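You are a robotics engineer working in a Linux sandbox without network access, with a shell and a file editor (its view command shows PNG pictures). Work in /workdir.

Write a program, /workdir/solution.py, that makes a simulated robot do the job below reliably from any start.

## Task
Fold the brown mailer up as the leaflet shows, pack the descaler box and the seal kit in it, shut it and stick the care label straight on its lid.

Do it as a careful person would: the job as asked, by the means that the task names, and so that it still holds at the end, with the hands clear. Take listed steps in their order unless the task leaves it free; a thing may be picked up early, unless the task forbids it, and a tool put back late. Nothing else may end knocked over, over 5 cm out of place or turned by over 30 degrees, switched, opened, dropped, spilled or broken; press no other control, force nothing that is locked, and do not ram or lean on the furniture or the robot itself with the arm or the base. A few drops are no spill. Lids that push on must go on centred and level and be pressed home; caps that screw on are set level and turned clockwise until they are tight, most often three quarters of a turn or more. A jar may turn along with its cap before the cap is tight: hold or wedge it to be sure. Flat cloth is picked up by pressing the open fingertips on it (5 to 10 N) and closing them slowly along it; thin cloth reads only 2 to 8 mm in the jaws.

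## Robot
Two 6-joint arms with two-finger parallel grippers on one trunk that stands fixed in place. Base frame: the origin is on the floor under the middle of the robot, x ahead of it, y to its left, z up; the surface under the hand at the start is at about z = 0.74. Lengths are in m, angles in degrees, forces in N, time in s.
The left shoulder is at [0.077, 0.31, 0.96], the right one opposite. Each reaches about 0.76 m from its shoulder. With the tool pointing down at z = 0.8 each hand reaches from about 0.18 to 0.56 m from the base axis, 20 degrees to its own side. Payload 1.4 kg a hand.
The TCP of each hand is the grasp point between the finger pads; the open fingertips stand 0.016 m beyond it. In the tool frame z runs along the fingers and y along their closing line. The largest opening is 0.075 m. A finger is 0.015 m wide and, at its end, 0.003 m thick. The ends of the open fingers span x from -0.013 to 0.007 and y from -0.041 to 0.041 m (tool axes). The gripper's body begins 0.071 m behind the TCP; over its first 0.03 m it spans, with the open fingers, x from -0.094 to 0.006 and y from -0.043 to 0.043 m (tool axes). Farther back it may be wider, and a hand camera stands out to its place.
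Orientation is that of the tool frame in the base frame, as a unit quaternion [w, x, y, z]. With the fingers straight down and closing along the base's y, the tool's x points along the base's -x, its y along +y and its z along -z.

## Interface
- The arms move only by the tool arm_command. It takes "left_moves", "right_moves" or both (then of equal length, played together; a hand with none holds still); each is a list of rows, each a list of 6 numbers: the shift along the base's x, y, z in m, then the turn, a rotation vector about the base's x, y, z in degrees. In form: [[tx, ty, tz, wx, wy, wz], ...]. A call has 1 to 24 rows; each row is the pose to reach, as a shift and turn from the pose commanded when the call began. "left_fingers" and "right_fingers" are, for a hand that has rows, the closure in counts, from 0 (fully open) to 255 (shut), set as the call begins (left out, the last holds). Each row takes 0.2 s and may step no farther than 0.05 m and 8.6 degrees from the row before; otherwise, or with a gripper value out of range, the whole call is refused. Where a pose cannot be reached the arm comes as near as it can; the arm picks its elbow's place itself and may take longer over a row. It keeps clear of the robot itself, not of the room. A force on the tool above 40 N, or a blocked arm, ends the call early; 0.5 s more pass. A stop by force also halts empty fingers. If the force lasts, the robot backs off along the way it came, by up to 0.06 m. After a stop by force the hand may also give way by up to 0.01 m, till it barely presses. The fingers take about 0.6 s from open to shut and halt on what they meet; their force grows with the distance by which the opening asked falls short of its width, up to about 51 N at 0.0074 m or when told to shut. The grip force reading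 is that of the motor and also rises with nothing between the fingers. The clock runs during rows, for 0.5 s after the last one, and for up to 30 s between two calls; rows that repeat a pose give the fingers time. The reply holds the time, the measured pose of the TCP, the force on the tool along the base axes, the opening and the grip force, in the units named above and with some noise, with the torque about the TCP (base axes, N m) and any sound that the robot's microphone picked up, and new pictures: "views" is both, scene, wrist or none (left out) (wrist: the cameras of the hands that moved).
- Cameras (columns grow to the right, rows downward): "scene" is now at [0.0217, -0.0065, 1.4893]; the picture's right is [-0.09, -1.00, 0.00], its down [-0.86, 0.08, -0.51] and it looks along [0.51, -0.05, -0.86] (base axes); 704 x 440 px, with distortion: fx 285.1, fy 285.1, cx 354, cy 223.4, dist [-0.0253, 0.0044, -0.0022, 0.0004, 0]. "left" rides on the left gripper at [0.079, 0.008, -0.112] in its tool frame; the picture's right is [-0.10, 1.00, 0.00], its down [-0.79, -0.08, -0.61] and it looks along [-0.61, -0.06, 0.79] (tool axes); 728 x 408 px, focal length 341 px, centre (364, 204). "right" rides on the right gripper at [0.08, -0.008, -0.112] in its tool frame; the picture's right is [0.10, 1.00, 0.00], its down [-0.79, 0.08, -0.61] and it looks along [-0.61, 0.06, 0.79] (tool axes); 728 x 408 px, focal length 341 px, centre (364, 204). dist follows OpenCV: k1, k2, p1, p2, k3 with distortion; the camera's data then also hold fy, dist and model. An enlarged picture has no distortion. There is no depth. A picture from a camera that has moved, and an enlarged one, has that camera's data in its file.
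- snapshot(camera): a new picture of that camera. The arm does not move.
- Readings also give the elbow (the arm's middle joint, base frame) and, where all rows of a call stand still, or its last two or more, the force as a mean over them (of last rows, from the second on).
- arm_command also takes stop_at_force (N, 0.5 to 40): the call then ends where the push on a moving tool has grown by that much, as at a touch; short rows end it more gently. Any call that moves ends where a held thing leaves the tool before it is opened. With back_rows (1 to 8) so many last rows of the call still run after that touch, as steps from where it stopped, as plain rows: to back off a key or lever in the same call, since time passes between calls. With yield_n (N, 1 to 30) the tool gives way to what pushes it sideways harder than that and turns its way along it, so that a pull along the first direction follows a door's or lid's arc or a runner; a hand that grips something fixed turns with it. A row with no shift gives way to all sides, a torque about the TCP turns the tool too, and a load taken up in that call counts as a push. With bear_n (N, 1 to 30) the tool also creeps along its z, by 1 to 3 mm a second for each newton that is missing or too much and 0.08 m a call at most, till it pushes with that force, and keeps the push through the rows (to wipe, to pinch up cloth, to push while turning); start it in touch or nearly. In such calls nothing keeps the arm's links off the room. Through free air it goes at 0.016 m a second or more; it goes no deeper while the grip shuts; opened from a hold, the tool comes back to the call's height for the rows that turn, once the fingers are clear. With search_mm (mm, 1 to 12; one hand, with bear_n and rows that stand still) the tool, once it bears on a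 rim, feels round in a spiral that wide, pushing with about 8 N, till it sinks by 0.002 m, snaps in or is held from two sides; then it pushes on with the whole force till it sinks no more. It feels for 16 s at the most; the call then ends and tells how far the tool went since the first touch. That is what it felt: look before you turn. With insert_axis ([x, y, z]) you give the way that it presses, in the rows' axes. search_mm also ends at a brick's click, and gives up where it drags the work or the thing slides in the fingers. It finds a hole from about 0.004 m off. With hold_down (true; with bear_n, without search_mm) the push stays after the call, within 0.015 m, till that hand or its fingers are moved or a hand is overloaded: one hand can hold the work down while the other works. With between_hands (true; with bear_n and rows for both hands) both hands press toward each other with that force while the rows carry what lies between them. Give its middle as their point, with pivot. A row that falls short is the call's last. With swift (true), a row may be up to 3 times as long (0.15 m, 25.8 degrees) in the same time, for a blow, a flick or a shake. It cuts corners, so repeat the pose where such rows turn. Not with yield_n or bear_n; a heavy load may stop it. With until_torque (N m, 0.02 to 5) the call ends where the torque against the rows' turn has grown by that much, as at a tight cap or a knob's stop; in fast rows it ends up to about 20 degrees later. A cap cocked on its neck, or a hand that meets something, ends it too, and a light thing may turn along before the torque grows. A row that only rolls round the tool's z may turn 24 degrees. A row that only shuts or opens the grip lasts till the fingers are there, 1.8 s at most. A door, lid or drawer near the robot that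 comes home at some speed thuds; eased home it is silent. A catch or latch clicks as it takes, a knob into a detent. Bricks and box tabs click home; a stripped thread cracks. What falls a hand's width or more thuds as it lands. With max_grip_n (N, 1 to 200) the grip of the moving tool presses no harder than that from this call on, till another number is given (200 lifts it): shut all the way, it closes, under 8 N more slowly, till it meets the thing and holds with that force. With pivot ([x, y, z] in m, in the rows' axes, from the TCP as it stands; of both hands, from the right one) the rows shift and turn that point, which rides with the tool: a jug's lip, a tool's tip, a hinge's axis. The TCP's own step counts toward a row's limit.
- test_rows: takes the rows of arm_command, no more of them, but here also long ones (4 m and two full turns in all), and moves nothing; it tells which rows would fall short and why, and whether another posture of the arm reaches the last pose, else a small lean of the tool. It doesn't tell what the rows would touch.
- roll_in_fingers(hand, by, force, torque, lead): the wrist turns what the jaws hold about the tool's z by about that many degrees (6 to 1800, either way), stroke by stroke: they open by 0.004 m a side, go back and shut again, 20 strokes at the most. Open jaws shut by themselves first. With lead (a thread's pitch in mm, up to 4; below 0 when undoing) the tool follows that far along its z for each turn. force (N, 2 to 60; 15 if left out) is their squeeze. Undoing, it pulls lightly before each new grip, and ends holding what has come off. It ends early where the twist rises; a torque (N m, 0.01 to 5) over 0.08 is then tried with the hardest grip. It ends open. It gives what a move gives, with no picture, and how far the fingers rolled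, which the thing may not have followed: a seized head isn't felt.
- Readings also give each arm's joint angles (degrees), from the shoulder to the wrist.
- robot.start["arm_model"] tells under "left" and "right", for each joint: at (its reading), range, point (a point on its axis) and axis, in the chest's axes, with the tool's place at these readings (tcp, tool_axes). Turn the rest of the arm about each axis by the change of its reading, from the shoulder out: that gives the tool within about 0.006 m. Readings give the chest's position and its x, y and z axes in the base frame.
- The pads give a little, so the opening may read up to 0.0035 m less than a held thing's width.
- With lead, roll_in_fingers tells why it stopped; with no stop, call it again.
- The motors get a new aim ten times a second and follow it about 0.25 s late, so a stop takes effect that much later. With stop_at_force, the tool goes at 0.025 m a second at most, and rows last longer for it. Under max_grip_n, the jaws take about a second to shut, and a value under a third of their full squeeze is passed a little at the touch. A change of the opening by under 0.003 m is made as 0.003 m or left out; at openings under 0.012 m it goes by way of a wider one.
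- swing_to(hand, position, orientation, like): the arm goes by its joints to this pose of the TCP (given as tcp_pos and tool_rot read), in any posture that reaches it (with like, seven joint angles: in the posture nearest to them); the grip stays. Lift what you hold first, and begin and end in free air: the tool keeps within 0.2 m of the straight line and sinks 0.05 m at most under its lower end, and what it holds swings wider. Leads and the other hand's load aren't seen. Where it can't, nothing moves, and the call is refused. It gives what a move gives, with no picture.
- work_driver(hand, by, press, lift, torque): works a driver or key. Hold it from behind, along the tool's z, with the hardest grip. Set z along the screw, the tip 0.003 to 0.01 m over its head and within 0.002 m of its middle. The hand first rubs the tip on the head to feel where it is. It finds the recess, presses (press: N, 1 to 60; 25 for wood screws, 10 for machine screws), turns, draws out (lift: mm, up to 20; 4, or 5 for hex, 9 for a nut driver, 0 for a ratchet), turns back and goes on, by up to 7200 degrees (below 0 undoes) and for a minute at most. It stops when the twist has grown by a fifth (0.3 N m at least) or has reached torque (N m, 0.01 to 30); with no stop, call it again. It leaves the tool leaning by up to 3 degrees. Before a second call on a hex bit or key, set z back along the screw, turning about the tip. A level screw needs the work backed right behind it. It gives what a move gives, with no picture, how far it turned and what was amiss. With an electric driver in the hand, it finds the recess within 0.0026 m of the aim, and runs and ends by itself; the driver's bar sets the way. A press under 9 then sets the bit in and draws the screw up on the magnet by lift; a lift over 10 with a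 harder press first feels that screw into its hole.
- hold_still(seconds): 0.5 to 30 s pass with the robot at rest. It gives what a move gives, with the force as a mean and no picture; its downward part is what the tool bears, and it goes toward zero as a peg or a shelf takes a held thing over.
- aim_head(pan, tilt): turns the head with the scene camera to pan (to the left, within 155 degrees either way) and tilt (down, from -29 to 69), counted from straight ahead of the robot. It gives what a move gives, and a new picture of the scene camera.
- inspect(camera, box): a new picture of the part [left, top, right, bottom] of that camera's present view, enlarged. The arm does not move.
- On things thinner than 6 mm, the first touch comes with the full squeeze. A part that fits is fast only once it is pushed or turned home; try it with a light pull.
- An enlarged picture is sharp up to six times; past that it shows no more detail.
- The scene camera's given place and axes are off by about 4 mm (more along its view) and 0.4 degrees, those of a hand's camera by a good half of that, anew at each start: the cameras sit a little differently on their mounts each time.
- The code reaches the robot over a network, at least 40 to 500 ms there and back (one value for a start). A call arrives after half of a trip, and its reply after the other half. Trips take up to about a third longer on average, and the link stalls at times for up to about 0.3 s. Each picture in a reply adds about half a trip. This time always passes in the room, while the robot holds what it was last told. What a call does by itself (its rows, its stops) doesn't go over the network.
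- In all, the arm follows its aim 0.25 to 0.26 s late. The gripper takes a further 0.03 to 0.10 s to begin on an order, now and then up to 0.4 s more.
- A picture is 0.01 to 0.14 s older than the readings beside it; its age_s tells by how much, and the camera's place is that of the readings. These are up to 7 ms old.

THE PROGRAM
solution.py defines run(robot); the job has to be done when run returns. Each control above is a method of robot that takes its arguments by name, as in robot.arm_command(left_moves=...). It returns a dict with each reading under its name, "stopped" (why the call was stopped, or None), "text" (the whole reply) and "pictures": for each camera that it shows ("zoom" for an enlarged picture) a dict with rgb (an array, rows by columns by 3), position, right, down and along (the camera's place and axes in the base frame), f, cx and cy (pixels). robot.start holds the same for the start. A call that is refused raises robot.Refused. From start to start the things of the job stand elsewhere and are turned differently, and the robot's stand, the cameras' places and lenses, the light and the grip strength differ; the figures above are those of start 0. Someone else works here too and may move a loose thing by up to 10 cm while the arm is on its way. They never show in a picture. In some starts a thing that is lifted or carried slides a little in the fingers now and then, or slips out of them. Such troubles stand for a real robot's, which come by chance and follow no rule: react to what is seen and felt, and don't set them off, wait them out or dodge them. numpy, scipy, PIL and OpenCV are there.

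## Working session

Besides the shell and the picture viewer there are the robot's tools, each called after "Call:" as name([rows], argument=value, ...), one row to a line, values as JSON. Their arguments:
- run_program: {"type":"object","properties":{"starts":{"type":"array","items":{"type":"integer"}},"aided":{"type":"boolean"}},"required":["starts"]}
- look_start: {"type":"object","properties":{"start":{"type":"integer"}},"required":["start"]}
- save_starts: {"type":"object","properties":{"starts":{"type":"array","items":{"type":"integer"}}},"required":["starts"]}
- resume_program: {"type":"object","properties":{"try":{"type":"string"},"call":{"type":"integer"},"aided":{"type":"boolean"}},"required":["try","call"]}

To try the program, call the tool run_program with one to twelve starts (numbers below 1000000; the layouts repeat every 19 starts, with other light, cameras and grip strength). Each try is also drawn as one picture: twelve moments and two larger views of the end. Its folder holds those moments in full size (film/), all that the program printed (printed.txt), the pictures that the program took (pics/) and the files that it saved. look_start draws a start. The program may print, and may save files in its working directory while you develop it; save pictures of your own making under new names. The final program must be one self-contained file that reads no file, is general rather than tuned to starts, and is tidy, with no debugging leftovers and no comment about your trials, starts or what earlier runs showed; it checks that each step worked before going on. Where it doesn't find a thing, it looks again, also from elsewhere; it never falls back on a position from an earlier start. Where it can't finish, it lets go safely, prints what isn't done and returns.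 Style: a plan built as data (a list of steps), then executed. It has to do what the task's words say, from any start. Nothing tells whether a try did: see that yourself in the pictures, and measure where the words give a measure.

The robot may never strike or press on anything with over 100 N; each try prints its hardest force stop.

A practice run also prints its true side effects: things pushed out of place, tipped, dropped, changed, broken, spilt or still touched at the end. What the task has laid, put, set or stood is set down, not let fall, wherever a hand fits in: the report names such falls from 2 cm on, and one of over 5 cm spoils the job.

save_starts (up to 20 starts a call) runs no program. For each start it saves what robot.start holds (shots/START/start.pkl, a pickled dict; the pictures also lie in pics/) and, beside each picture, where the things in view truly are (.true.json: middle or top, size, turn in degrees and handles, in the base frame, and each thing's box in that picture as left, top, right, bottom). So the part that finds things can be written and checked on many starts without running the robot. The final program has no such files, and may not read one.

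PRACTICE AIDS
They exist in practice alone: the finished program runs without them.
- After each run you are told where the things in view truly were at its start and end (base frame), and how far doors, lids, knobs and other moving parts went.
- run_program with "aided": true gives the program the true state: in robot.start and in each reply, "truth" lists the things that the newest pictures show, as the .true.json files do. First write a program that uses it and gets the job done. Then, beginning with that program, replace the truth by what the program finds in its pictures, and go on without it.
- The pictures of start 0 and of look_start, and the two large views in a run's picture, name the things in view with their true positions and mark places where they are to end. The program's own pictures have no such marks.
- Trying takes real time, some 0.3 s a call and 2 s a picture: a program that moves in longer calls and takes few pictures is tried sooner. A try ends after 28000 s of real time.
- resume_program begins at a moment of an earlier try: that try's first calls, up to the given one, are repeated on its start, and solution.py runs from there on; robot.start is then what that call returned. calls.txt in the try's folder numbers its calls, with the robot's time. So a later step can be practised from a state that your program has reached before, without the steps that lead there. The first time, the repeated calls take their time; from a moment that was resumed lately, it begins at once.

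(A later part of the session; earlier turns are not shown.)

```bash
cd /workdir; cat src/e_moves.py
```

```text
# ---------------------------------------------------------------- hand movements, in the mailer's frame

BLADE = vec(*[(x, way * half, -back) for x, back, half in ((6.5, 0, 1.7), (-5.5, 0, 1.7), (7, 8, 3.1), (-12.8, 8, 3.1))
              for way in (1, -1)])
LID_HINGE, LID_DEPTH, WING_HINGE = vec(0, 46, 58.5), 90.2, vec(72.8, 46, 58.5)


def resting(yaw=0):
    """Beside the mailer, clear of it however it is folded."""
    return Way((190, -20, 115), aim(yaw, 22))


def against(point, normal, tool, force):
    """The closed fingers lying against a face of the card and pushing along its normal."""
    return Way(point - normal * ((BLADE @ tool.T @ normal).max() + HALF_CARD), tool, force * normal)


def look_up(table, value):
    """Interpolates the rows of a table by its first column."""
    keys, *columns = vec(*table).T
    return [np.interp(value, keys, column) for column in columns]


Hold = namedtuple("Hold", "at lean tilt force")
ON_FLOOR = Hold((45, 15, 3), 0, 30, 24)
BEFORE_LID = Hold((35, -12, 3), -25, 40, 24)
ON_OUTER_WALL = Hold((126, 0, 3), 0, 30, 24)
IN_TRAY = Hold((20, -17, 3), -22, 20, 15)
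ON_WALL_TOP = Hold((78, -12, 60.5), -20, 30, 10)


def hold_down(side, hold):
    (u, v, z), tool = hold.at, aim(0, hold.tilt, hold.lean)
    descent = [Way((u, v, height), tool) for height in (95, z + 8, z + 5, z + 2, z, z)]
    return [move(side, [Way((140, -20, 110), tool), *descent, Way(hold.at, tool, -hold.force * Z)], 0)]


def let_go(side, hold):
    return [move(side, [hold.at[2] + 1, 95, Way((140, -20, 110), aim(0, hold.tilt, hold.lean)), resting()])]


class Flap(namedtuple("Flap", "hinge outward length yaw lean")):
    """A flap that lies on the table and is raised by its free edge."""

    def way(self, out, up, tilt=3, push_out=0, push_up=0, jaws=0):
        along_u, along_v, _ = self.outward
        tool = aim(self.yaw, tilt * along_u + self.lean * abs(along_v), tilt * along_v - self.lean * abs(along_u))
        return Way(self.hinge + out * self.outward + up * Z, tool, push_out * self.outward + push_up * Z,
                   (0, np.sign(tool[:, 1] @ self.outward) * jaws / 2))

    def pad(self, beyond, up, push_in=0, push_up=0):
        """The outer pad of the open hand, this far beyond the free edge."""
        return self.way(self.length + beyond, up, 3, -push_in, push_up, OPEN)

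    def pad_on_arc(self, angle, push=4.5, beyond=0):
        return self.pad(self.length * (cos(angle) - 1) + beyond, self.length * sin(angle),
                        push * cos(angle), -push * sin(angle) / 2)

    def pry(self, side):
        """Bends the flap up with a pad on its edge, in three ever deeper bites, so that it stays off the table."""
        pad, arc = self.pad, self.pad_on_arc
        bite = [pad(0, 0, 4.5, -3), pad(0, 0, 6, -3), pad(0, 0, 4.5)]
        rise = [arc(angle) for angle in (2, 4, 6, 8, 11, 14, 18, 22, 26, 30, 35, 40, 45)]
        return [move(side, [pad(12, 80), pad(10, 15)], OPEN),
                move(side, [pad(8, 8), pad(4, 3), pad(4, 0, 0, -3)], step=5),
                move(side, bite + [pad(0, 2.5, 4.5)] * 2 + [pad(1, 2.5), pad(3, 0, 0, -3)], step=2),
                move(side, bite + rise[:9], step=8),
                move(side, [arc(20, 2), arc(14, 1), arc(8, 0, 1), arc(5, 0, 5), pad(3, 0, 0, -2)], step=3),
                move(side, bite + rise, step=8, wait=2),
                move(side, [arc(36, 1.5), arc(28, 1), arc(20, 0), arc(12, 0, 2), arc(8, 0, 10)], step=3),
                move(side, [80])]

    def slip_under(self, side, z=4, depth=2):
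        """Brings the closed fingers under the free edge."""
        return [move(side, [self.way(self.length + 14, 80, 22)], 0),
                move(side, [self.way(self.length + 14, z + 8, 22)]),
                move(side, [self.way(self.length + 8, z, 22), self.way(self.length - depth, z, 22, -1)], step=4)]

    def behind(self, angle, tilt=22, push_in=0, push=.7, depth=9):
        """The closed fingers behind the flap when it stands at this angle."""
        slope = max(angle, 100 - tilt)
        height = HALF_CARD + self.length * sin(angle) - depth * sin(slope) - 2 * cos(slope) * (angle > 90)
        return self.way(self.length * cos(angle) - depth * cos(slope) + 2.5 * sin(slope), max(1, height), tilt,
                        -push * sin(angle) - push_in * cos(angle), push * cos(angle) - push_in * sin(angle))


SIDE_FLAP = Flap(vec(141, -15, 0), X, 58.6, 0, 0)
FRONT_FLAP = Flap(vec(50, -46, 0), -Y, 57.8, 90, 0)
WING_FLAP = Flap(vec(72.8, 158, 0), X, 49.7, 0, 15)


def pry_side(side):
    return SIDE_FLAP.pry(side) + [move(side, [resting()])]


def pry_wing(side):
    return WING_FLAP.pry(side) + [move(side, [resting()])]


def pry_front(side):
    return [move(side, [resting(90)])] + FRONT_FLAP.pry(side) + [move(side, [resting(90), resting()])]


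def lift_overhanging_front(side):
    """Where the front wall stands out over the table's edge, the fingers get under it at once."""
    rise = [FRONT_FLAP.behind(angle, push_in=1) for angle in range(10, 51, 8)]
    return ([move(side, [resting(90), Way((120, -110, 100), aim(90, 0, -22))])] + FRONT_FLAP.slip_under(side, -7, 3)
            + [move(side, rise + rise[-2:0:-1], step=6), move(side, [FRONT_FLAP.way(75, 12, 22), 90, resting(90), resting()])])


def behind_lid(angle, radius, tilt=50, push=0, u=58, lean=0):
    """The closed fingers behind the lid, which stands in line with the back wall at this angle."""
    normal = vec(0, -sin(angle), cos(angle))
    on_lid = vec(u, 46 + radius * cos(angle), HALF_CARD + radius * sin(angle))
    return Way(on_lid - normal * (6 * sin(angle) + 2 * abs(cos(angle)) + HALF_CARD), aim(0, tilt, lean), push * normal)


def bearing_lid(angle, push=0):
    return behind_lid(angle, 105, push=push, u=62, lean=np.interp(angle, (15, 55), (-10, 0)))


def raising_lid(angle, push=.4):
    way = behind_lid(angle, np.interp(angle, (20, 70, 90, 120), (110, 105, 85, 50)),
                     np.interp(angle, (10, 40, 130, 150), (54, 50, 50, 45)), push,
                     np.interp(angle, (10, 45, 80), (75, 70, 58)), np.interp(angle, (20, 60), (-18, 0)))
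    return way._replace(force=way.force + np.interp(angle, (30, 70), (-1.5, 0)) * X)


def raise_lid(side):
    """Gets under the lid by way of its wing, raises it with the back wall and lets it down again."""
    wedge = [Way((u, 156, z), aim(0, tilt, -18), -push * X) for u, z, tilt, push in ((98, 5, 46, 0), (88, 4, 52, 1), (77, 4, 54, 1.5))]
    return WING_FLAP.slip_under(side) + [
        move(side, [WING_FLAP.behind(angle, angle + 6, 1, .4) for angle in (20, 26, 32)], step=8),
        move(side, wedge, step=5),
        move(side, [raising_lid(angle) for angle in (5, 10, 15, 20, 30, 40)], step=8),
        move(side, [raising_lid(angle) for angle in (50, 60, 70, 80, 85)], step=12),
        move(side, [bearing_lid(angle) for angle in range(75, 14, -10)], step=12)]


def crease_back_wall(side):
    """Folds the back wall far over, so that it springs back to upright."""
    return [move(side, [bearing_lid(angle, .2) for angle in range(25, 76, 10)]
                 + [raising_lid(angle) for angle in range(80, 131, 10)], step=12),
            move(side, [raising_lid(140, 1), raising_lid(150, 2), raising_lid(158, 3), raising_lid(165, 4)], step=10, wait=40),
            move(side, [behind_lid(angle, 48) for angle in range(150, 74, -10)], step=8),
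            move(side, [Way((150, 75, 70), aim(0, 45)), Way((190, 60, 100), aim(0, 35)), resting()])]


def straighten_wing(side):
    """Bends the pried wing back, out of the way of the side wall."""
    def pinch(angle, out=41, up=115):
        lid = turn(X, np.interp(angle, (-45, 10), (4, 0))) @ turn(Z, -angle)
        return Way(vec(72.8, 46, HALF_CARD) + lid @ (out, 0, up), lid @ aim(90, 17))

    return [move(side, [Way((170, -10, 170), aim(45, 22)), pinch(27, 55, 160)], 44),
            move(side, [pinch(27)]),
            move(side, [pinch(27)], 0, wait=3),
            move(side, [pinch(angle) for angle in np.linspace(27, -38, 9)], wait=15),
            move(side, [pinch(angle) for angle in np.linspace(-38, -8, 4)]),
            move(side, [pinch(-8)], 44, wait=2),
            move(side, [pinch(-8, 55, 165), Way((180, -10, 160), aim(60, 22)), resting()])]


def crease_front_wall(side):
    behind = FRONT_FLAP.behind
    return [move(side, [resting(90), Way((120, -110, 100), aim(90, 0, -22))])] + FRONT_FLAP.slip_under(side) + [
        move(side, [behind(angle, push_in=2) for angle in range(16, 65, 8)], step=8),
        move(side, [behind(angle) for angle in range(72, 137, 8)], step=8),
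        move(side, [behind(144, push=1.5), behind(152, push=2.5), behind(160, push=3.5), behind(165, push=4)], step=8, wait=40),
        move(side, [behind(angle, push=0) for angle in range(150, 69, -10)] + [90], step=8),
        move(side, [resting(90), resting()])]


def behind_ear(end, angle, postures, radius=32, push=.45):
    """The fingers behind an ear of the back (end 1) or front (-1) wall; postures: angle, height, yaw, tilt, lean."""
    height, *posture = look_up(postures, angle)
    on_ear = vec(78.4 + radius * cos(angle), end * (46 - radius * sin(angle)), height)
    return against(on_ear, vec(-sin(angle), -end * cos(angle), 0), aim(*posture), push)


def fold_back_ear(side):
    """Sweeps the ear in low down, where it does not jam, then higher up and far over."""
    low = (0, 7, 0, 40, 5), (34, 8, 0, 40, -5), (68, 9, 0, 45, -25), (100, 9, 0, 48, -28)
    high = ((34, 22, 0, 42, -12), (60, 22, 0, 46, -24), (90, 19, 10, 48, -30), (100, 18, 45, 45, -30),
            (112, 17, 80, 35, -28), (130, 15, 90, 5, -26), (165, 11, 90, 0, -28))
    back = (90, 6, 90, 5, -12), (120, 7, 90, 0, -20), (150, 10, 90, 0, -26)
    return [move(side, [Way(at, aim(0, 40, 5)) for at in ((160, 75, 90), (128, 74, 28))], 0),
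            move(side, [Way((112, 72, 8), aim(0, 40, 5))]),
            move(side, [behind_ear(1, angle, low) for angle in np.linspace(-12, 104, 13)], wait=8),
            move(side, [behind_ear(1, angle, low, push=0) for angle in range(90, 29, -15)]),
            move(side, [behind_ear(1, angle, high) for angle in range(30, 151, 10)]),
            move(side, [behind_ear(1, angle, high, push=.9) for angle in (158, 167)], wait=20),
            move(side, [behind_ear(1, angle, back, push=0) for angle in range(150, 104, -15)] + [Way((95, -4, 8), aim(90, 5, -10))]),
            move(side, [Way((110, -10, 40), aim(90, 5, -10)), Way((130, -15, 90), aim(90, 10, -5)), resting(90), resting()])]


def fold_front_ear(side):
    sweep = ((-10, 7, -55, 7, -10), (10, 8, -55, 7, -14), (30, 9, -48, 7, -20), (50, 10, -45, 9, -25),
             (90, 10, -45, 21, -26), (130, 8, -45, 35, -14), (150, 6, -42, 40, -6), (170, 6, -35, 35, 4))
    back = [(angle, 5, *posture) for angle, _, *posture in sweep]
    first, last = aim(-55, 7, -10), aim(-45, 21, -26)
    return [move(side, [Way((160, -70, 100), aim(-30, 10, -5)), Way((125, -80, 90), first)], 0),
            move(side, [Way((113, -76, 8), first)]),
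            move(side, [behind_ear(-1, angle, sweep, 36) for angle in range(-20, 151, 10)]),
            move(side, [behind_ear(-1, angle, sweep, 36, 1) for angle in (160, 170)], wait=15),
            move(side, [behind_ear(-1, angle, back, 36, 0) for angle in range(160, 89, -14)] + [Way((100, -15, 8), last)]),
            move(side, [Way((125, -15, 90), last), resting()])]


def right_back_wall(side):
    """Nudges the back wall upright again."""
    return [move(side, [Way((190, 90, 110), aim(0, 40)), behind_lid(48, 100, u=150)], 0),
            move(side, [behind_lid(48, 100, u=62)]),
            move(side, [behind_lid(angle, 100, push=.1, u=62) for angle in (55, 65, 75, 84, 89)], step=10),
            move(side, [behind_lid(65, 100, u=62), Way((165, 95, 110), aim(0, 45)), Way((190, 70, 110), aim(0, 35)), resting()])]


def behind_inner_wall(outer, inner, radius, tilt, lean=0, jaws=0, push=.2, v=-4):
    """The outer finger behind the inner wall, given the slopes of the outer and the inner wall."""
    middle, normal = (outer + inner) / 2, vec(-sin(inner), 0, cos(inner))
    top = vec(80.6 + 58.1 * cos(outer) + 2.5 * cos(middle), v, HALF_CARD + 58.1 * sin(outer) + 2.5 * sin(middle))
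    return Way(top + radius * vec(cos(inner), 0, sin(inner)) - normal * (2.5 if inner < 150 else 1),
               aim(0, tilt, lean), push * normal, (0, jaws / 2))


def roll_side_wall(side):
    """Raises the side flap against the ears and turns its inner wall over them."""
    def under_edge(outer, inner, tilt):
        slope, way = max(inner, 100 - tilt), behind_inner_wall(outer, inner, 58, tilt, -20, v=-15)
        return way._replace(at=way.at - 10 * vec(cos(slope), 0, sin(slope)), force=way.force - .5 * X)

    rise = (32, 47, 44, -20), (42, 47, 42, -20), (52, 47, 38, -20), (62, 47, 30, -22), (72, 47, 22, -27), (82, 45, 14, -30), (88, 45, 8, -32)
    return SIDE_FLAP._replace(lean=20).slip_under(side) + [
        move(side, [under_edge(*each) for each in ((2, 16, 26), (6, 25, 32), (11, 33, 38), (17, 42, 44), (24, 49, 46))], step=8),
        move(side, [behind_inner_wall(outer, outer + 22, *rest) for outer, *rest in rise], step=10),
        move(side, [behind_inner_wall(88, 110, 45, 5, -32, 48)], 48),
        move(side, [behind_inner_wall(90, inner, 44, 0, -32, 48, .45) for inner in range(130, 211, 20)], step=10)] + squeeze_side_wall(side)


def around_side_wall(z, push=0, jaws=0):
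    return Way((83 if jaws else 78.1, -4, z), aim(0, 0, -32), -push * Z, (0, -jaws / 2))


def squeeze_side_wall(side):
    return [move(side, [around_side_wall(27, jaws=32)], 32),
            move(side, [around_side_wall(20, jaws=24), around_side_wall(15, jaws=24)], 24),
            move(side, [around_side_wall(18)], 0, wait=3, grip=200)]


def drag_side_wall(side, grip):
    """Drags the squeezed double wall down, so that its tab clicks into the floor."""
    push = 1.6 * grip
    return [move(side, [around_side_wall(18)], 0, wait=4, grip=grip),
            move(side, [around_side_wall(17, push / 2), around_side_wall(15, push), around_side_wall(12, push)], step=2, wait=2),
            move(side, [around_side_wall(14)])]


def leave_side_wall(side):
    return [move(side, [around_side_wall(14)], 26, wait=1, grip=200),
            move(side, [100, Way((170, -25, 110), aim(0, 15, -20)), resting()])]


def start_wing(side):
    """Turns the wing past the side wall's end with the lid leant back, since it may catch there."""
    def pinch(angle, lid=0, back=0):
        wing = turn(X, lid) @ turn(Z, -angle)
        tool = wing @ aim(90, 32)
        return Way(WING_HINGE + wing @ (38, 0, 55) - back * tool @ Z, tool)

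    return [move(side, [Way((180, -10, 160), aim(60, 25)), pinch(-4, back=55)], 36),
            move(side, [pinch(-4)]),
            move(side, [pinch(-4)], 0, wait=3),
            move(side, [pinch(angle, np.interp(angle, (0, 25, 60), (-13, -14, -4))) for angle in np.linspace(4, 115, 9)], step=10, wait=4),
            move(side, [pinch(85, -2), pinch(55)], step=10),
            move(side, [pinch(55)], 24, wait=2),
            move(side, [pinch(55, back=50), Way((170, -10, 130), aim(60, 30)), resting(45)])]


def fold_wing(side):
    postures = ((20, 35, 28, 0, 52, 8), (50, 31, 28, 0, 50, 2), (90, 31, 30, 0, 47, -10),
                (120, 33, 34, -3, 45, -16), (150, 35, 38, -7, 42, -22), (175, 36, 40, -11, 40, -25))

    def behind(angle, push=.4):
        radius, height, lid, tilt, lean = look_up(postures, angle)
        wing = turn(X, lid * (push > 0)) @ turn(Z, -angle)
        return against(WING_HINGE + wing @ (radius, 0, height), wing @ -Y, aim(90, tilt, lean), push)

    return [move(side, [Way((160, 40, 105), aim(90, 48, 5))], 0),
            move(side, [behind(angle) for angle in range(16, 173, 13)], wait=12),
            move(side, [behind(angle, 0) for angle in (150, 130, 110, 95)] + [Way((100, 0, 100), aim(90, 45, -10))]),
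            move(side, [Way((170, -15, 120), aim(90, 30)), resting()])]


def on_tuck_flap(lid, tuck, radius, u):
    """A point of the tuck flap and the flap's turn from upright, given the angles of its and the lid's creases."""
    flap = turn(X, lid + tuck)
    return LID_HINGE + u * X + turn(X, lid) @ Z * LID_DEPTH + flap @ Z * radius, flap


def crease_tuck_flap(side):
    def pinch(lid, tuck, radius=33):
        point, flap = on_tuck_flap(lid, tuck, radius, 20)
        return Way(point, flap @ aim(90, 25))

    return [move(side, [Way((170, -10, 200), aim(60, 22)), Way((90, 40, 235), aim(90, 25)), pinch(0, 0, 75)], 44),
            move(side, [pinch(0, 0)]),
            move(side, [pinch(0, 0)], 0, wait=3),
            move(side, [pinch(-15 * share, 90 * share) for share in np.linspace(0, 1, 9)], wait=8),
            move(side, [pinch(-5, 45)]),
            move(side, [pinch(-5, 45)], 30, wait=2),
            move(side, [pinch(-5, 45, 75), Way((170, -20, 200), aim(90, 22)), resting(90), resting()])]


CAP_JAWS = 42


def shut_lid(side):
    """The half open hand caps the tuck flap: the front finger steers it in, the rear one drives the lid down."""
    def cap(lid, tuck):
        point, flap = on_tuck_flap(lid, tuck, 35, 25)
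        point, normal, leans = point + flap @ Y, turn(X, lid) @ Y, np.linspace(-35, 5, 81)
        rear_tips = point + CAP_JAWS * turn(X, -leans) @ Y
        lean = leans[np.abs((rear_tips - LID_HINGE) @ normal - 1).argmin()] if lid > 25 else 3
        return Way(point, turn(X, -lean) @ aim(90, 25),
                   -.6 * flap @ Y - .5 * normal * (lid > 25), (6, CAP_JAWS / 2))

    caps = [cap(*each) for each in ((0, 20), (2, 40), (5, 60), (8, 80), (10, 95), (14, 106), (22, 110), (32, 111),
                                    (42, 112), (50, 112), (56, 112), (60, 112), (64, 112))]
    return [move(side, [resting(90), Way((170, -20, 200), aim(90, 22)), caps[0]._replace(at=caps[0].at + (0, -10, 40), force=0 * Z)], CAP_JAWS),
            move(side, caps[:6]),
            move(side, caps[6:9]),
            move(side, caps[9:], step=6),
            move(side, [on_lid(66, -20, 1.5), on_lid(70, -10, 1.5), on_lid(75, -2, 1.5)], step=6),
            move(side, [on_lid(82, 2, 2), on_lid(88, 2, 2), on_lid(90, 2, 2)], step=6)]


def on_lid(lid, lean, push):
    """The rear finger of the half open hand on the lid."""
    return Way(LID_HINGE + turn(X, lid) @ (25, 1, 53), turn(X, -lean) @ aim(90, 25), -push * turn(X, lid) @ Y, (6, -CAP_JAWS / 2))


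def press_lid(side, push):
    return [move(side, [on_lid(90, 3, push)], wait=3)]


def leave_lid(side):
    return [move(side, [on_lid(90, 3, 0), on_lid(70, 3, 0), 110], step=5), move(side, [resting(90), resting()])]


def over_goods(z, lean=-33):
    return Way((0, -3, z), aim(0, 0, lean))


def take_goods(side, bottom, lean):
    """In a frame on the goods whose v runs along them."""
    return [move(side, [over_goods(45, lean)], 66),
            move(side, [over_goods(bottom + 9, lean)], step=8),
            move(side, [over_goods(bottom + 9, lean)], 0, wait=5, grip=15),
            move(side, [over_goods(30, lean), over_goods(100, lean)])]


def put_goods_back(side, bottom, lean):
    return [move(side, [over_goods(100, lean), over_goods(30, lean)]),
            move(side, [over_goods(bottom + 9, lean)], step=8),
            move(side, [over_goods(bottom + 9, lean)], 56, wait=2),
            move(side, [over_goods(100, lean)], grip=200)]


def over_tray(u, v, z, push=0):
    return Way((u, v, z), aim(0, 0, -33), -push * Z)


def bring_goods(side, u):
    return [move(side, [over_tray(170, -30, 100), over_tray(u, -25, 100)])]


def put_goods(side, u):
    """Sets the goods down against the back wall, which leaves the tuck flap room before them."""
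    return [move(side, [over_tray(u, 3, 80)]),
            move(side, [over_tray(u, 3, 19), over_tray(u, 8, 18), over_tray(u, 7, 11, 1)], step=8),
            move(side, [over_tray(u, 7, 11)], 52, wait=2),
            move(side, [over_tray(u, 5, 30), over_tray(u, -15, 100), over_tray(170, -30, 110), resting()], grip=200)]


def nudge_goods(side):
    """Reaches across the tray and draws the goods there away from the side wall."""
    def at(u, v, z):
        return Way((u, v, z), aim(0, 18, -33))

    return [move(side, [at(170, -30, 110), at(-66, -20, 100), at(-70, -2, 70)], 0),
            move(side, [at(-71, -2, 13), at(-59, -2, 13), at(-66, -2, 14)], step=8),
            move(side, [at(-68, -2, 70), at(-66, -20, 100), at(170, -30, 110), resting()])]


def carrying(start, goal, lean=-18):
    """Both hands take the tray between them and slide it to another place; in its frame at the start."""
    shift, turning = start.into(goal.origin), wrap(goal.yaw - start.yaw)

    def at(side, share, u, z, push=0):
        turned = turn(Z, side * turning * share)
        return Way(share * shift * (side, 1, 0) + turned @ (u, -10, z), turn(Z, side * turning * share / 2) @ aim(0, 26, lean),
                   -push * turned @ X)

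    stages = ([(0, 115, 90), (0, 95, 28)], [(0, 83, 28), (0, 83, 28, 4)], [(share, 83, 28, 4) for share in np.linspace(0, 1, 9)],
              [(1, 86, 28), (1, 100, 30), (1, 120, 95)])
    return [Move({side: [at(side, *each) for each in stage] for side in HAND}, 0, step)
            for stage, step in zip(stages, (25, 5, 15, 15))]


LABEL_ON_LID = vec(20, 0, 60)


class LabelGrip(namedtuple("LabelGrip", "swing slope")):
    """The right hand comes at the label's front edge sloping down, and swung to the left."""

    def way(self, at, v, z):
        return Way(at + vec(0, v, z), turn(X, -self.slope) @ turn(Z, self.swing) @ aim(-90, 0, -90))

    def approach(self, at):
        return [move(RIGHT, [self.way(at, -15, 65), self.way(at, -35, 25)], 22)]

    def peel(self, at):
        return [move(RIGHT, [self.way(at, -35, 7)]),
                move(RIGHT, [self.way(at, -8, -1)], step=6),
                move(RIGHT, [self.way(at, -8, 0)], 0, wait=4),
                move(RIGHT, [self.way(at, -10, 11), self.way(at, -12, 21), self.way(at, -15, 65)], step=5)]

    def lay(self, at):
        """The left hand pins the label to the lid while the gluey right finger is drawn out from under it."""
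        def pin(u, z, push=0):
            return Way((u - at[0], at[1] + 9, at[2] + z), aim(90, 35, 10), -push * Z)

        return [Move({RIGHT: [self.way(at, -15, 70)], LEFT: [pin(120, 70)]}, 0),
                move(RIGHT, [self.way(at, -4, 18)], step=10),
                move(RIGHT, [self.way(at, -9, 2)], step=3, wait=2),
                move(LEFT, [pin(22, 30), pin(22, 8)]),
                move(LEFT, [pin(22, 1), pin(22, 1, 10)], step=4),
                move(RIGHT, [self.way(at, -7, 8)], 12, wait=2),
                move(RIGHT, [self.way(at, -33, 8)], step=3),
                move(RIGHT, [self.way(at, -36, 40), self.way(at, -15, 70)], step=8),
                move(LEFT, [pin(22, 2), pin(22, 30), pin(150, 70)])]


def press_label(side, at):
    """Dabs the label all over, from its middle outward."""
    spots = sorted(grid([-32, -11, 11, 32], [-17, 0, 17], [0]), key=lambda spot: abs(spot[0]))
    dabs = [Way((at + spot) * (side, 1, 1) + z * Z, aim(0, 15, -15), -push * Z)
            for spot in spots for z, push in ((6, 0), (.5, 4), (.5, 4), (6, 0))]
    return [move(side, [Way((100, 0, 120), aim(0, 15, -15)), dabs[0]._replace(at=dabs[0].at + 25 * Z)], 0),
            move(side, dabs, step=12), move(side, [110, resting()])]


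SHOVE = 38


def shove_board(tilt):
    """Both fingers of the open left hand push the board along -u, in a frame on its edge."""
    stages = [(-10, 90)], [(-10, 10)], [(-8, 4.5), (SHOVE, 4.5), (SHOVE - 6, 6)], [(SHOVE - 10, 110)]
    return [move(LEFT, [Way((u, 0, z), aim(90, tilt), touch=(6, 0)) for u, z in stage], OPEN, step=step)
            for stage, step in zip(stages, (25, 25, 4, 25))]


def pin_down(side, at, lean):
    return [move(side, [Way(at + z * Z, aim(0, 10, lean), -push * Z) for z, push in stage], 0)
            for stage in ([(90, 0)], [(9, 0), (2.5, 0), (2.5, 15)], [(3, 0), (110, 0)])]
```

```bash
cd /workdir; cat src/c_motion.py; grep -v "^  cal\|^$" runs/092_start10/printed.txt | cut -c1-220 | tail -70
```

```text
# ---------------------------------------------------------------- motion

# A waypoint puts a point of the fingertips (touch, from their middle) at a place and pushes with a force.
# Waypoints are written for the right hand, and mirrored for the left. A plain number is a straight rise.
Way = namedtuple("Way", "at tool force touch", defaults=((0, 0, 0), (0, 0)))
Move = namedtuple("Move", "ways jaws step wait grip", defaults=(None, 25, 0, None))
Rows = namedtuple("Rows", "tcp tool force point")
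POINTING_DOWN = np.diag([-1., 1, -1])
OPEN = 75


def aim(yaw=0, tilt=0, lean=0):
    """The tool pointing down, its camera yawed from the front to its own side, its top tilted outward
    and leant toward the lid."""
    return turn(Y, tilt) @ turn(X, -lean) @ turn(Z, 90 + yaw) @ POINTING_DOWN


def move(side, ways, jaws=None, **options):
    return Move({side: ways}, jaws, **options)


def for_hand(way, side):
    """A waypoint's place, tool, force and point of the tool, for one of the hands."""
    mirror = vec(side, 1, 1)
    return (mirror * way.at, mirror[:, None] * way.tool * (1, side, 1), mirror * way.force,
            FINGERTIP + (way.touch[0], side * way.touch[1], 0))


def interpolate(state, ways, side, step, swivel=6):
    """Rows that lead from a state (TCP, tool, force) through the waypoints."""
    tcp, tool, force = state
    rows = []
    for way in ways:
        if isinstance(way, Way):
            at, to_tool, to_force, point = for_hand(way, side)
        else:
            point = FINGERTIP
            at, to_tool, to_force = (tcp + tool @ point) * (1, 1, 0) + way * Z, tool, np.zeros(3)
        start, swing = tcp + tool @ point, to_rotvec(to_tool @ tool.T)
        spans = (np.linalg.norm(at - start) / step, np.linalg.norm(swing) / swivel, np.linalg.norm(to_force - force) / 2.5)
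        count = max(1, int(np.ceil(max(spans) - 1e-6)))
        share = np.arange(1, count + 1)[:, None] / count
        tools = from_rotvec(share * swing) @ tool
        rows.append((start + share * (at - start) - tools @ point, tools, force + share * (to_force - force),
                     np.tile(point, (count, 1))))
        tcp, tool, force = (values[-1] for values in rows[-1][:3])
    return Rows(*map(np.concatenate, zip(*rows)))


def in_steps(start, poses):
    """The poses, with others put between wherever a step is longer than the robot takes."""
    steps = []
    for tcp, tool in poses:
        shift, swing = tcp - start[0], to_rotvec(tool @ start[1].T)
        count = int(max(np.linalg.norm(shift) / 49, np.linalg.norm(swing) / 8.5)) + 1
        steps += [(start[0] + shift * k / count, from_rotvec(swing * k / count) @ start[1]) for k in range(1, count + 1)]
        start = tcp, tool
    return steps


class Rig:
    """Drives both arms to true poses, allowing for their errors, friction and softness."""

    def __init__(self, robot):
        self.robot, self.reply = robot, robot.start
        self.arms = {side: Arm(side, robot.start) for side in HAND}
        self.commanded = {side: self.reading(side) for side in HAND}
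        self.joints = {side: self.read_joints(side) for side in HAND}
        self.drift = {side: np.zeros(6) for side in HAND}
        self.force = {side: np.zeros(3) for side in HAND}
        self.misses = {side: [np.zeros(6)] * 3 for side in HAND}
        self.clicks = 0

    def call(self, name, **arguments):
        try:
            reply = getattr(self.robot, name)(**arguments)
        except self.robot.Refused as refusal:
            raise Trouble(f"{name} was refused: {refusal}")
        if "left_tcp_pos" in reply:
            self.reply = reply
        self.clicks += len(re.findall(r"heard:.*click", reply.get("text", "")))
        return reply

    def reading(self, side):
        w, x, y, z = self.reply[f"{HAND[side]}_tool_rot"]
        return np.array(self.reply[f"{HAND[side]}_tcp_pos"]) * 1000 - TABLE_TOP, Rotation.from_quat([x, y, z, w]).as_matrix()

    def read_joints(self, side):
        return self.arms[side].inverse(*self.reading(side))

    def opening(self, side):
        return self.reply[f"{HAND[side]}_grip_width"] * 1000

    def state(self, side, frame):
        """Where the hand was last sent, in a frame."""
        tcp, tool = self.arms[side].true_pose(self.joints[side])
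        return frame.into(tcp), frame.axes.T @ tool, self.force[side] @ frame.axes

    def hand_view(self, side):
        picture = self.call("snapshot", camera=HAND[side])["pictures"][HAND[side]]
        return View.of(picture)

    def height_over_aim(self, side):
        """How far the hand has stayed above where it was last sent."""
        arm = self.arms[side]
        return (arm.true_pose(self.read_joints(side))[0] - arm.true_pose(self.joints[side])[0])[2]

    def joints_at(self, side, rows, frame):
        joints = self.arms[side].joints_for(frame.out(rows.tcp), frame.axes @ rows.tool)
        if self.arms[side].margin(joints).min() < 0:
            raise OutOfReach(f"the {HAND[side]} hand cannot reach that far")
        return joints

    def play(self, moves, frame):
        states = {side: self.state(side, frame) for side in HAND}

        def track(side, each):
            rows = interpolate(states[side], each.ways[side], side, each.step)
            states[side] = rows.tcp[-1], rows.tool[-1], rows.force[-1]
            return self.joints_at(side, rows, frame), rows.force @ frame.axes.T, rows.point

        for each, tracks in [(each, {side: track(side, each) for side in each.ways}) for each in moves]:
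            options = {} if each.grip is None else {"max_grip_n": each.grip}
            if each.jaws is not None:
                options.update({f"{HAND[side]}_fingers": round(255 * (1 - each.jaws / OPEN)) for side in tracks})
            self.send({side: self.commands(side, *track) for side, track in tracks.items()}, each.wait, options)
            for side in tracks:
                self.note_miss(side)

    def go_and_play(self, moves, frame):
        for side, ways in moves[0].ways.items():
            self.travel(side, ways[0], frame)
        self.play(moves, frame)

    def commands(self, side, joints, forces, points):
        """Poses to command so that the soft joints come to these angles and push with these forces."""
        arm, leads = self.arms[side], []
        for row in joints:
            self.drift[side] = np.clip(self.drift[side] + (row - self.joints[side]) / .15, -1, 1)
            self.joints[side] = row
            leads.append(self.drift[side] * JOINT_FRICTION)
        aims = joints + leads - self.usual_miss(side)
        pushes = np.degrees(arm.torques(joints, forces, points) / JOINT_STIFFNESS)

        def poses(share):
            return list(zip(*arm.forward(np.clip(aims + share * pushes, arm.low + .3, arm.high - .3))))

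        # A hard push aims far beyond the hand, and has to be eased where it would aim into the robot's trunk.
        hardest, share = np.linalg.norm(forces, axis=1).argmax(), 1
        while share * np.linalg.norm(forces[hardest]) > 8 and self.falls_short(side, poses(1.05 * share)[hardest]):
            share *= .88
        self.force[side] = share * forces[-1]
        return poses(share)

    def rows(self, side, poses):
        tcp0, tool0 = self.commanded[side]
        return {f"{HAND[side]}_moves": [[*map(float, (tcp - tcp0) / 1000), *map(float, to_rotvec(tool @ tool0.T))] for tcp, tool in poses]}

    def falls_short(self, side, pose):
        return "would fall short" in self.call("test_rows", **self.rows(side, [pose]))["text"]

    def usual_miss(self, side):
        return np.mean(self.misses[side][-40:], 0)

    def note_miss(self, side):
        """Learns by how much the joints come to rest beside their aim in free air."""
        tcp, tool, force = self.state(side, AHEAD)
        miss = self.read_joints(side) - self.joints[side]
        if (tcp + tool @ FINGERTIP)[2] > 70 and not force.any() and np.abs(miss).max() < 2.5:
            self.misses[side].append(self.usual_miss(side) + np.clip(miss, -.7, .7))

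    def send(self, tracks, wait=0, options=None):
        tracks = {side: in_steps(self.commanded[side], poses) for side, poses in tracks.items()}
        count = max(map(len, tracks.values())) + wait
        tracks = {side: poses + poses[-1:] * (count - len(poses)) for side, poses in tracks.items()}
        done = 0
        while done < count:
            arguments, before = dict(options or {}), dict(self.commanded)
            for side, poses in tracks.items():
                arguments.update(self.rows(side, poses[done:done + 24]))
            reply = self.call("arm_command", **arguments)
            self.commanded.update({side: poses[done:done + 24][-1] for side, poses in tracks.items()})
            stopped = reply["stopped"] or ""
            if "held thing" in stopped:
                # Such a stop leaves both hands commanded to where they stand, so both are sent on afresh.
                done += int(re.search(r"row (\d+)", stopped)[1])
                self.commanded = {side: self.reading(side) for side in HAND}
                self.send({side: [tracks[side][done - 1] if side in tracks else before[side]] for side in HAND})
            elif stopped or re.search(r"short|out of reach|would meet", reply["text"]):
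                self.start_from_readings()
                raise Trouble(stopped or "a hand fell short of its path")
            else:
                done += 24

    def start_from_readings(self):
        for side in HAND:
            self.commanded[side], self.joints[side] = self.reading(side), self.read_joints(side)
            self.drift[side], self.force[side] = np.zeros(6), np.zeros(3)

    def travel(self, side, way, frame):
        """Goes by the joints to a far pose, no lower than the lower end."""
        arm = self.arms[side]
        rows = interpolate(self.state(side, frame), [way], side, 1000, 360)
        start, end = self.joints[side], self.joints_at(side, rows, frame)[-1]
        joints = np.linspace(start, end, int(np.abs(end - start).max() / 4) + 3)
        tcp, tool = arm.forward(joints)
        for lift in (1, .75, .5, .25, 0):
            raised = arm.inverse(tcp + lift * np.outer(np.maximum(tcp[[0, -1], 2].min() - tcp[:, 2], 0), Z), tool)
            if arm.margin(raised).min() >= 0:
                joints = raised
                break
        self.send({side: self.commands(side, joints[1:], np.zeros((len(joints) - 1, 3)), FINGERTIP)})
        self.note_miss(side)


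  #138 [351.9 -63.  -79.6] e[-0.1 -2.   0.4] s0.96 
[5] measure the arms cal 0.8>0.4 cal 0.6>0.3 cal 1.1>0.8 cal 1.2>0.9 cal 2.2>1.1 cal 2.7>1.6 cal 1.6>0.5 cal 1.1>0.8  #158 [351.9 -63.  -79.6] e[-0.1 -2.   0.4] s0.96 
 cal 0.7>0.3 cal 1.6>0.7 cal 0.6>0.4 cal 1.2>0.7 cal 2.5>1.3 cal 1.5>0.9 cal 0.8>0.4 cal 1.2>1.1  #179 [351.9 -63.  -79.6] e[-0.1 -2.   0.4] s0.96 
[6] bring the hands to the blank
[7] pry up the left side flap  #185 [352.  -63.  -79.6] e[-0.  -2.   0.4] s0.89 
  #195 [351.8 -63.3 -79.6] e[-0.2 -1.3 -0.6] s0.90 liw=12/5
[8] pry up the right side flap  #198 [351.8 -63.2 -79.6] e[-0.2 -1.2  0.4] s0.96 
  #202 [351.8 -63.2 -79.5] e[-0.2 -1.2  0.5] s0.87 
  #212 [352.  -63.3 -79.5] e[-0.  -1.3  0.5] s0.87 riw=19/14
[9] pry up the front wall  #223 [353.6 -63.7 -78.8] e[ 0.6 -1.7  0.2] s0.88 fw=-0/0
  #234 [355.2 -64.1 -78. ] e[ 0.2 -1.1 -0. ] s0.86 fw=0/2
  #245 [356.3 -64.5 -77.5] e[ 0.3 -1.5  0.5] s0.86 fw=1/3
Trying again to pry up the front wall, as the front wall does not stay where it was folded.
  #254 [356.1 -64.4 -77.6] e[ 0.1 -1.4  0.4] s0.95 
  goal [352.1 -64.4 -85.6] [  7. 116.  62.] [21. 54. 25. 13.] [ 70.   3.   8. 164.] 3.63 now 6.71
  #263 [351.7 -63.9 -83. ] e[ 0.7 -1.9  0. ] s0.95 
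  #272 [351.4 -63.8 -84.1] e[ 0.4 -1.8 -0.1] s0.97 
  goal [357.4 -63.8 -83.1] [  3. 118.  70.] [14. 58. 27. 16.] [ 67.   4.  11. 162.] 3.75 now 4.09
  #280 [351.4 -63.9 -84. ] e[ 0.4 -1.9 -0. ] s0.88 
  #291 [353.  -64.3 -83.2] e[ 0.  -1.3 -0.2] s0.88 fw=12/15
[10] pry up the right lid wing  #301 [353.4 -64.3 -83. ] e[ 0.4 -1.3  0. ] s0.89 rlw=21/21
[11] raise the lid  #304 [353.3 -64.1 -83.1] e[ 0.3 -2.1 -0.1] s0.98 
 (eased) (eased) (eased) (eased) (eased) (eased) (eased) (eased) (eased)  #316 [353.4 -64.5 -83. ] e[ 0.4 -1.5  0. ] s0.82 
  #325 [357.4 -61.9 -79.2] e[ 0.4 -1.9 -0.2] s0.82 bw=9/10
  #327 [358.5 -61.4 -79.3] e[-0.5 -2.4 -0.3] s0.85 bw=-0/16 liw=20/4
 (eased) (eased) (eased) (eased) (eased) (eased) (eased) (eased) (eased)  #339 [357.7 -61.8 -79.3] e[ 0.7 -1.8 -0.3] s0.81 
  #348 [357.5 -61.6 -79.1] e[-0.5 -1.6 -0.1] s0.84 bw=31/29
[12] fold up the back wall  #350 [355.5 -60.1 -79.6] e[-0.5 -2.1 -0.6] s0.98 
  #353 [355.2 -60.2 -79.5] e[ 0.2 -2.2 -0.5] s0.96 
  #359 [355.4 -60.  -79.4] e[ 0.4 -2.  -0.4] s0.95 bw=90/90 lid=2/1 rbe=-11/-12 rlw=43/42 lbe=-10/-12
[13] straighten the right lid wing  #368 [355.8 -60.  -79.5] e[ 0.8 -2.  -0.5] s0.95 bw=90/90 lid=1/0 rlw=-6/-6
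[14] make room for folding the walls  goal [405. -71. -90.] [ 15. 175. 111.] [34. 29. 12. -6.] [31. 59.  5. 23.] 4.33 now 10.69
  #371 [355.8 -59.8 -79.6] e[ 0.8 -1.8 -0.6] s0.98 
  #380 [399.1 -71.9 -86.1] e[ 0.1 -1.9 -0.1] s0.98 
  #389 [400.9 -71.6 -87. ] e[ 0.9 -1.6 -0. ] s0.98 
  goal [405. -71. -90.] [ 15. 175. 111.] [34. 29. 12. -6.] [31. 59.  5. 23.] 4.33 now 7.85
  #400 [401.5 -71.8 -87.7] e[ 0.5 -1.8  0.3] s0.98 
  goal [405. -71. -90.] [ 15. 175. 111.] [34. 29. 12. -6.] [31. 59.  5. 23.] 4.33 now 7.19
[15] fold up the front wall  #405 [401.5 -71.9 -87.6] e[ 0.5 -1.9  0.4] s0.96 
  #416 [401.8 -71.8 -87.4] e[-0.2 -1.8 -0.4] s0.96 fw=93/92 rfe=-17/-17 lfe=-18/-17
[16] fold in the right back ear  #426 [401.8 -71.8 -87.5] e[-0.2 -1.8 -0.5] s0.96 bw=79/79 rbe=94/97
[17] fold in the right front ear  #433 [402.  -71.8 -87.5] e[ 0.  -1.8 -0.5] s0.97 fw=86/86 rfe=97/95
[18] fold in the left back ear  #436 [401.8 -71.8 -87.5] e[-0.2 -1.8 -0.5] s0.97 
  #439 [401.9 -71.8 -87.6] e[-0.1 -1.8 -0.6] s0.95 
  #449 [401.9 -71.8 -87.6] e[ 0.9 -1.8 -0.6] s0.96 bw=76/75 lbe=97/95
[19] fold in the left front ear  #456 [401.8 -71.9 -87.6] e[ 0.8 -1.9 -0.6] s0.96 fw=86/86 lfe=98/96
[20] set the back wall upright  #461 [401.6 -71.8 -87.6] e[ 0.6 -1.8 -0.6] s0.95 bw=89/89 lid=0/0
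[21] roll the left side wall  #464 [401.6 -71.8 -87.5] e[ 0.6 -1.8 -0.5] s0.97 
  #467 [401.7 -71.9 -87.7] e[ 0.7 -1.9 -0.7] s0.69 rfe=82/95 rlw=7/-5
   ! 480 heard: click
  #485 [402.9 -69.8 -88.1] e[ 0.9 -0.8 -0.1] s0.61 rfe=79/95 rlw=8/-5
[22] roll the right side wall  #488 [402.  -70.  -88.4] e[ 1.  -0.  -0.4] s0.96 
  #491 [401.  -70.9 -87.4] e[-0.  -1.9 -0.4] s0.67 
  #509 [401.8 -69.9 -87.9] e[ 0.8  0.1 -0.9] s0.68 rfe=97/90 rlw=17/-5
 (eased) (eased)Trying again to roll the right side wall, as its tab does not click into the floor.
  #535 [401.  -70.9 -90.4] e[-0.  -0.9 -0.4] s0.97 rbe=87/93
  goal [405. -71. -90.] [ 15. 175. 111.] [34. 29. 12. -6.] [31. 59.  5. 23.] 4.33 now 4.56
  #540 [399.5 -70.5 -90.6] e[ 0.5 -1.5  0.4] s0.69 
  #558 [400.  -69.6 -91.2] e[ 0.  -0.6 -0.2] s0.65 rlw=10/-5
 (eased) (eased)MOVED
  #326 brown mailer [ 2.  1. 12.] near 160 in raise the lid
  #337 brown mailer [ -2.  -1. -12.] near 52 in raise the lid
  #377 brown mailer [ 42. -12.   0.] near 139 in make room for folding the walls
  #519 brown mailer [4. 0. 7.] near 80 in roll the right side wall
  #523 brown mailer [-11.  -4. -11.] near 83 in roll the right side wall
  #526 brown mailer [9. 3. 5.] near 79 in roll the right side wall
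  #572 brown mailer [-13.  -4. -12.] near 83 in roll the right side wall
  #575 brown mailer [8. 1. 5.] near 79 in roll the right side wall
============================================================================================================================================================================================================================
 TROUBLE in [22] roll the right side wall: its tab does not click into the floor calls 577 real 942 sim 1314.4 clicks 1 retries ['245 pry up the front wall', '528 roll the right side wall'] box [399. -72. -92.] seal [-28
```

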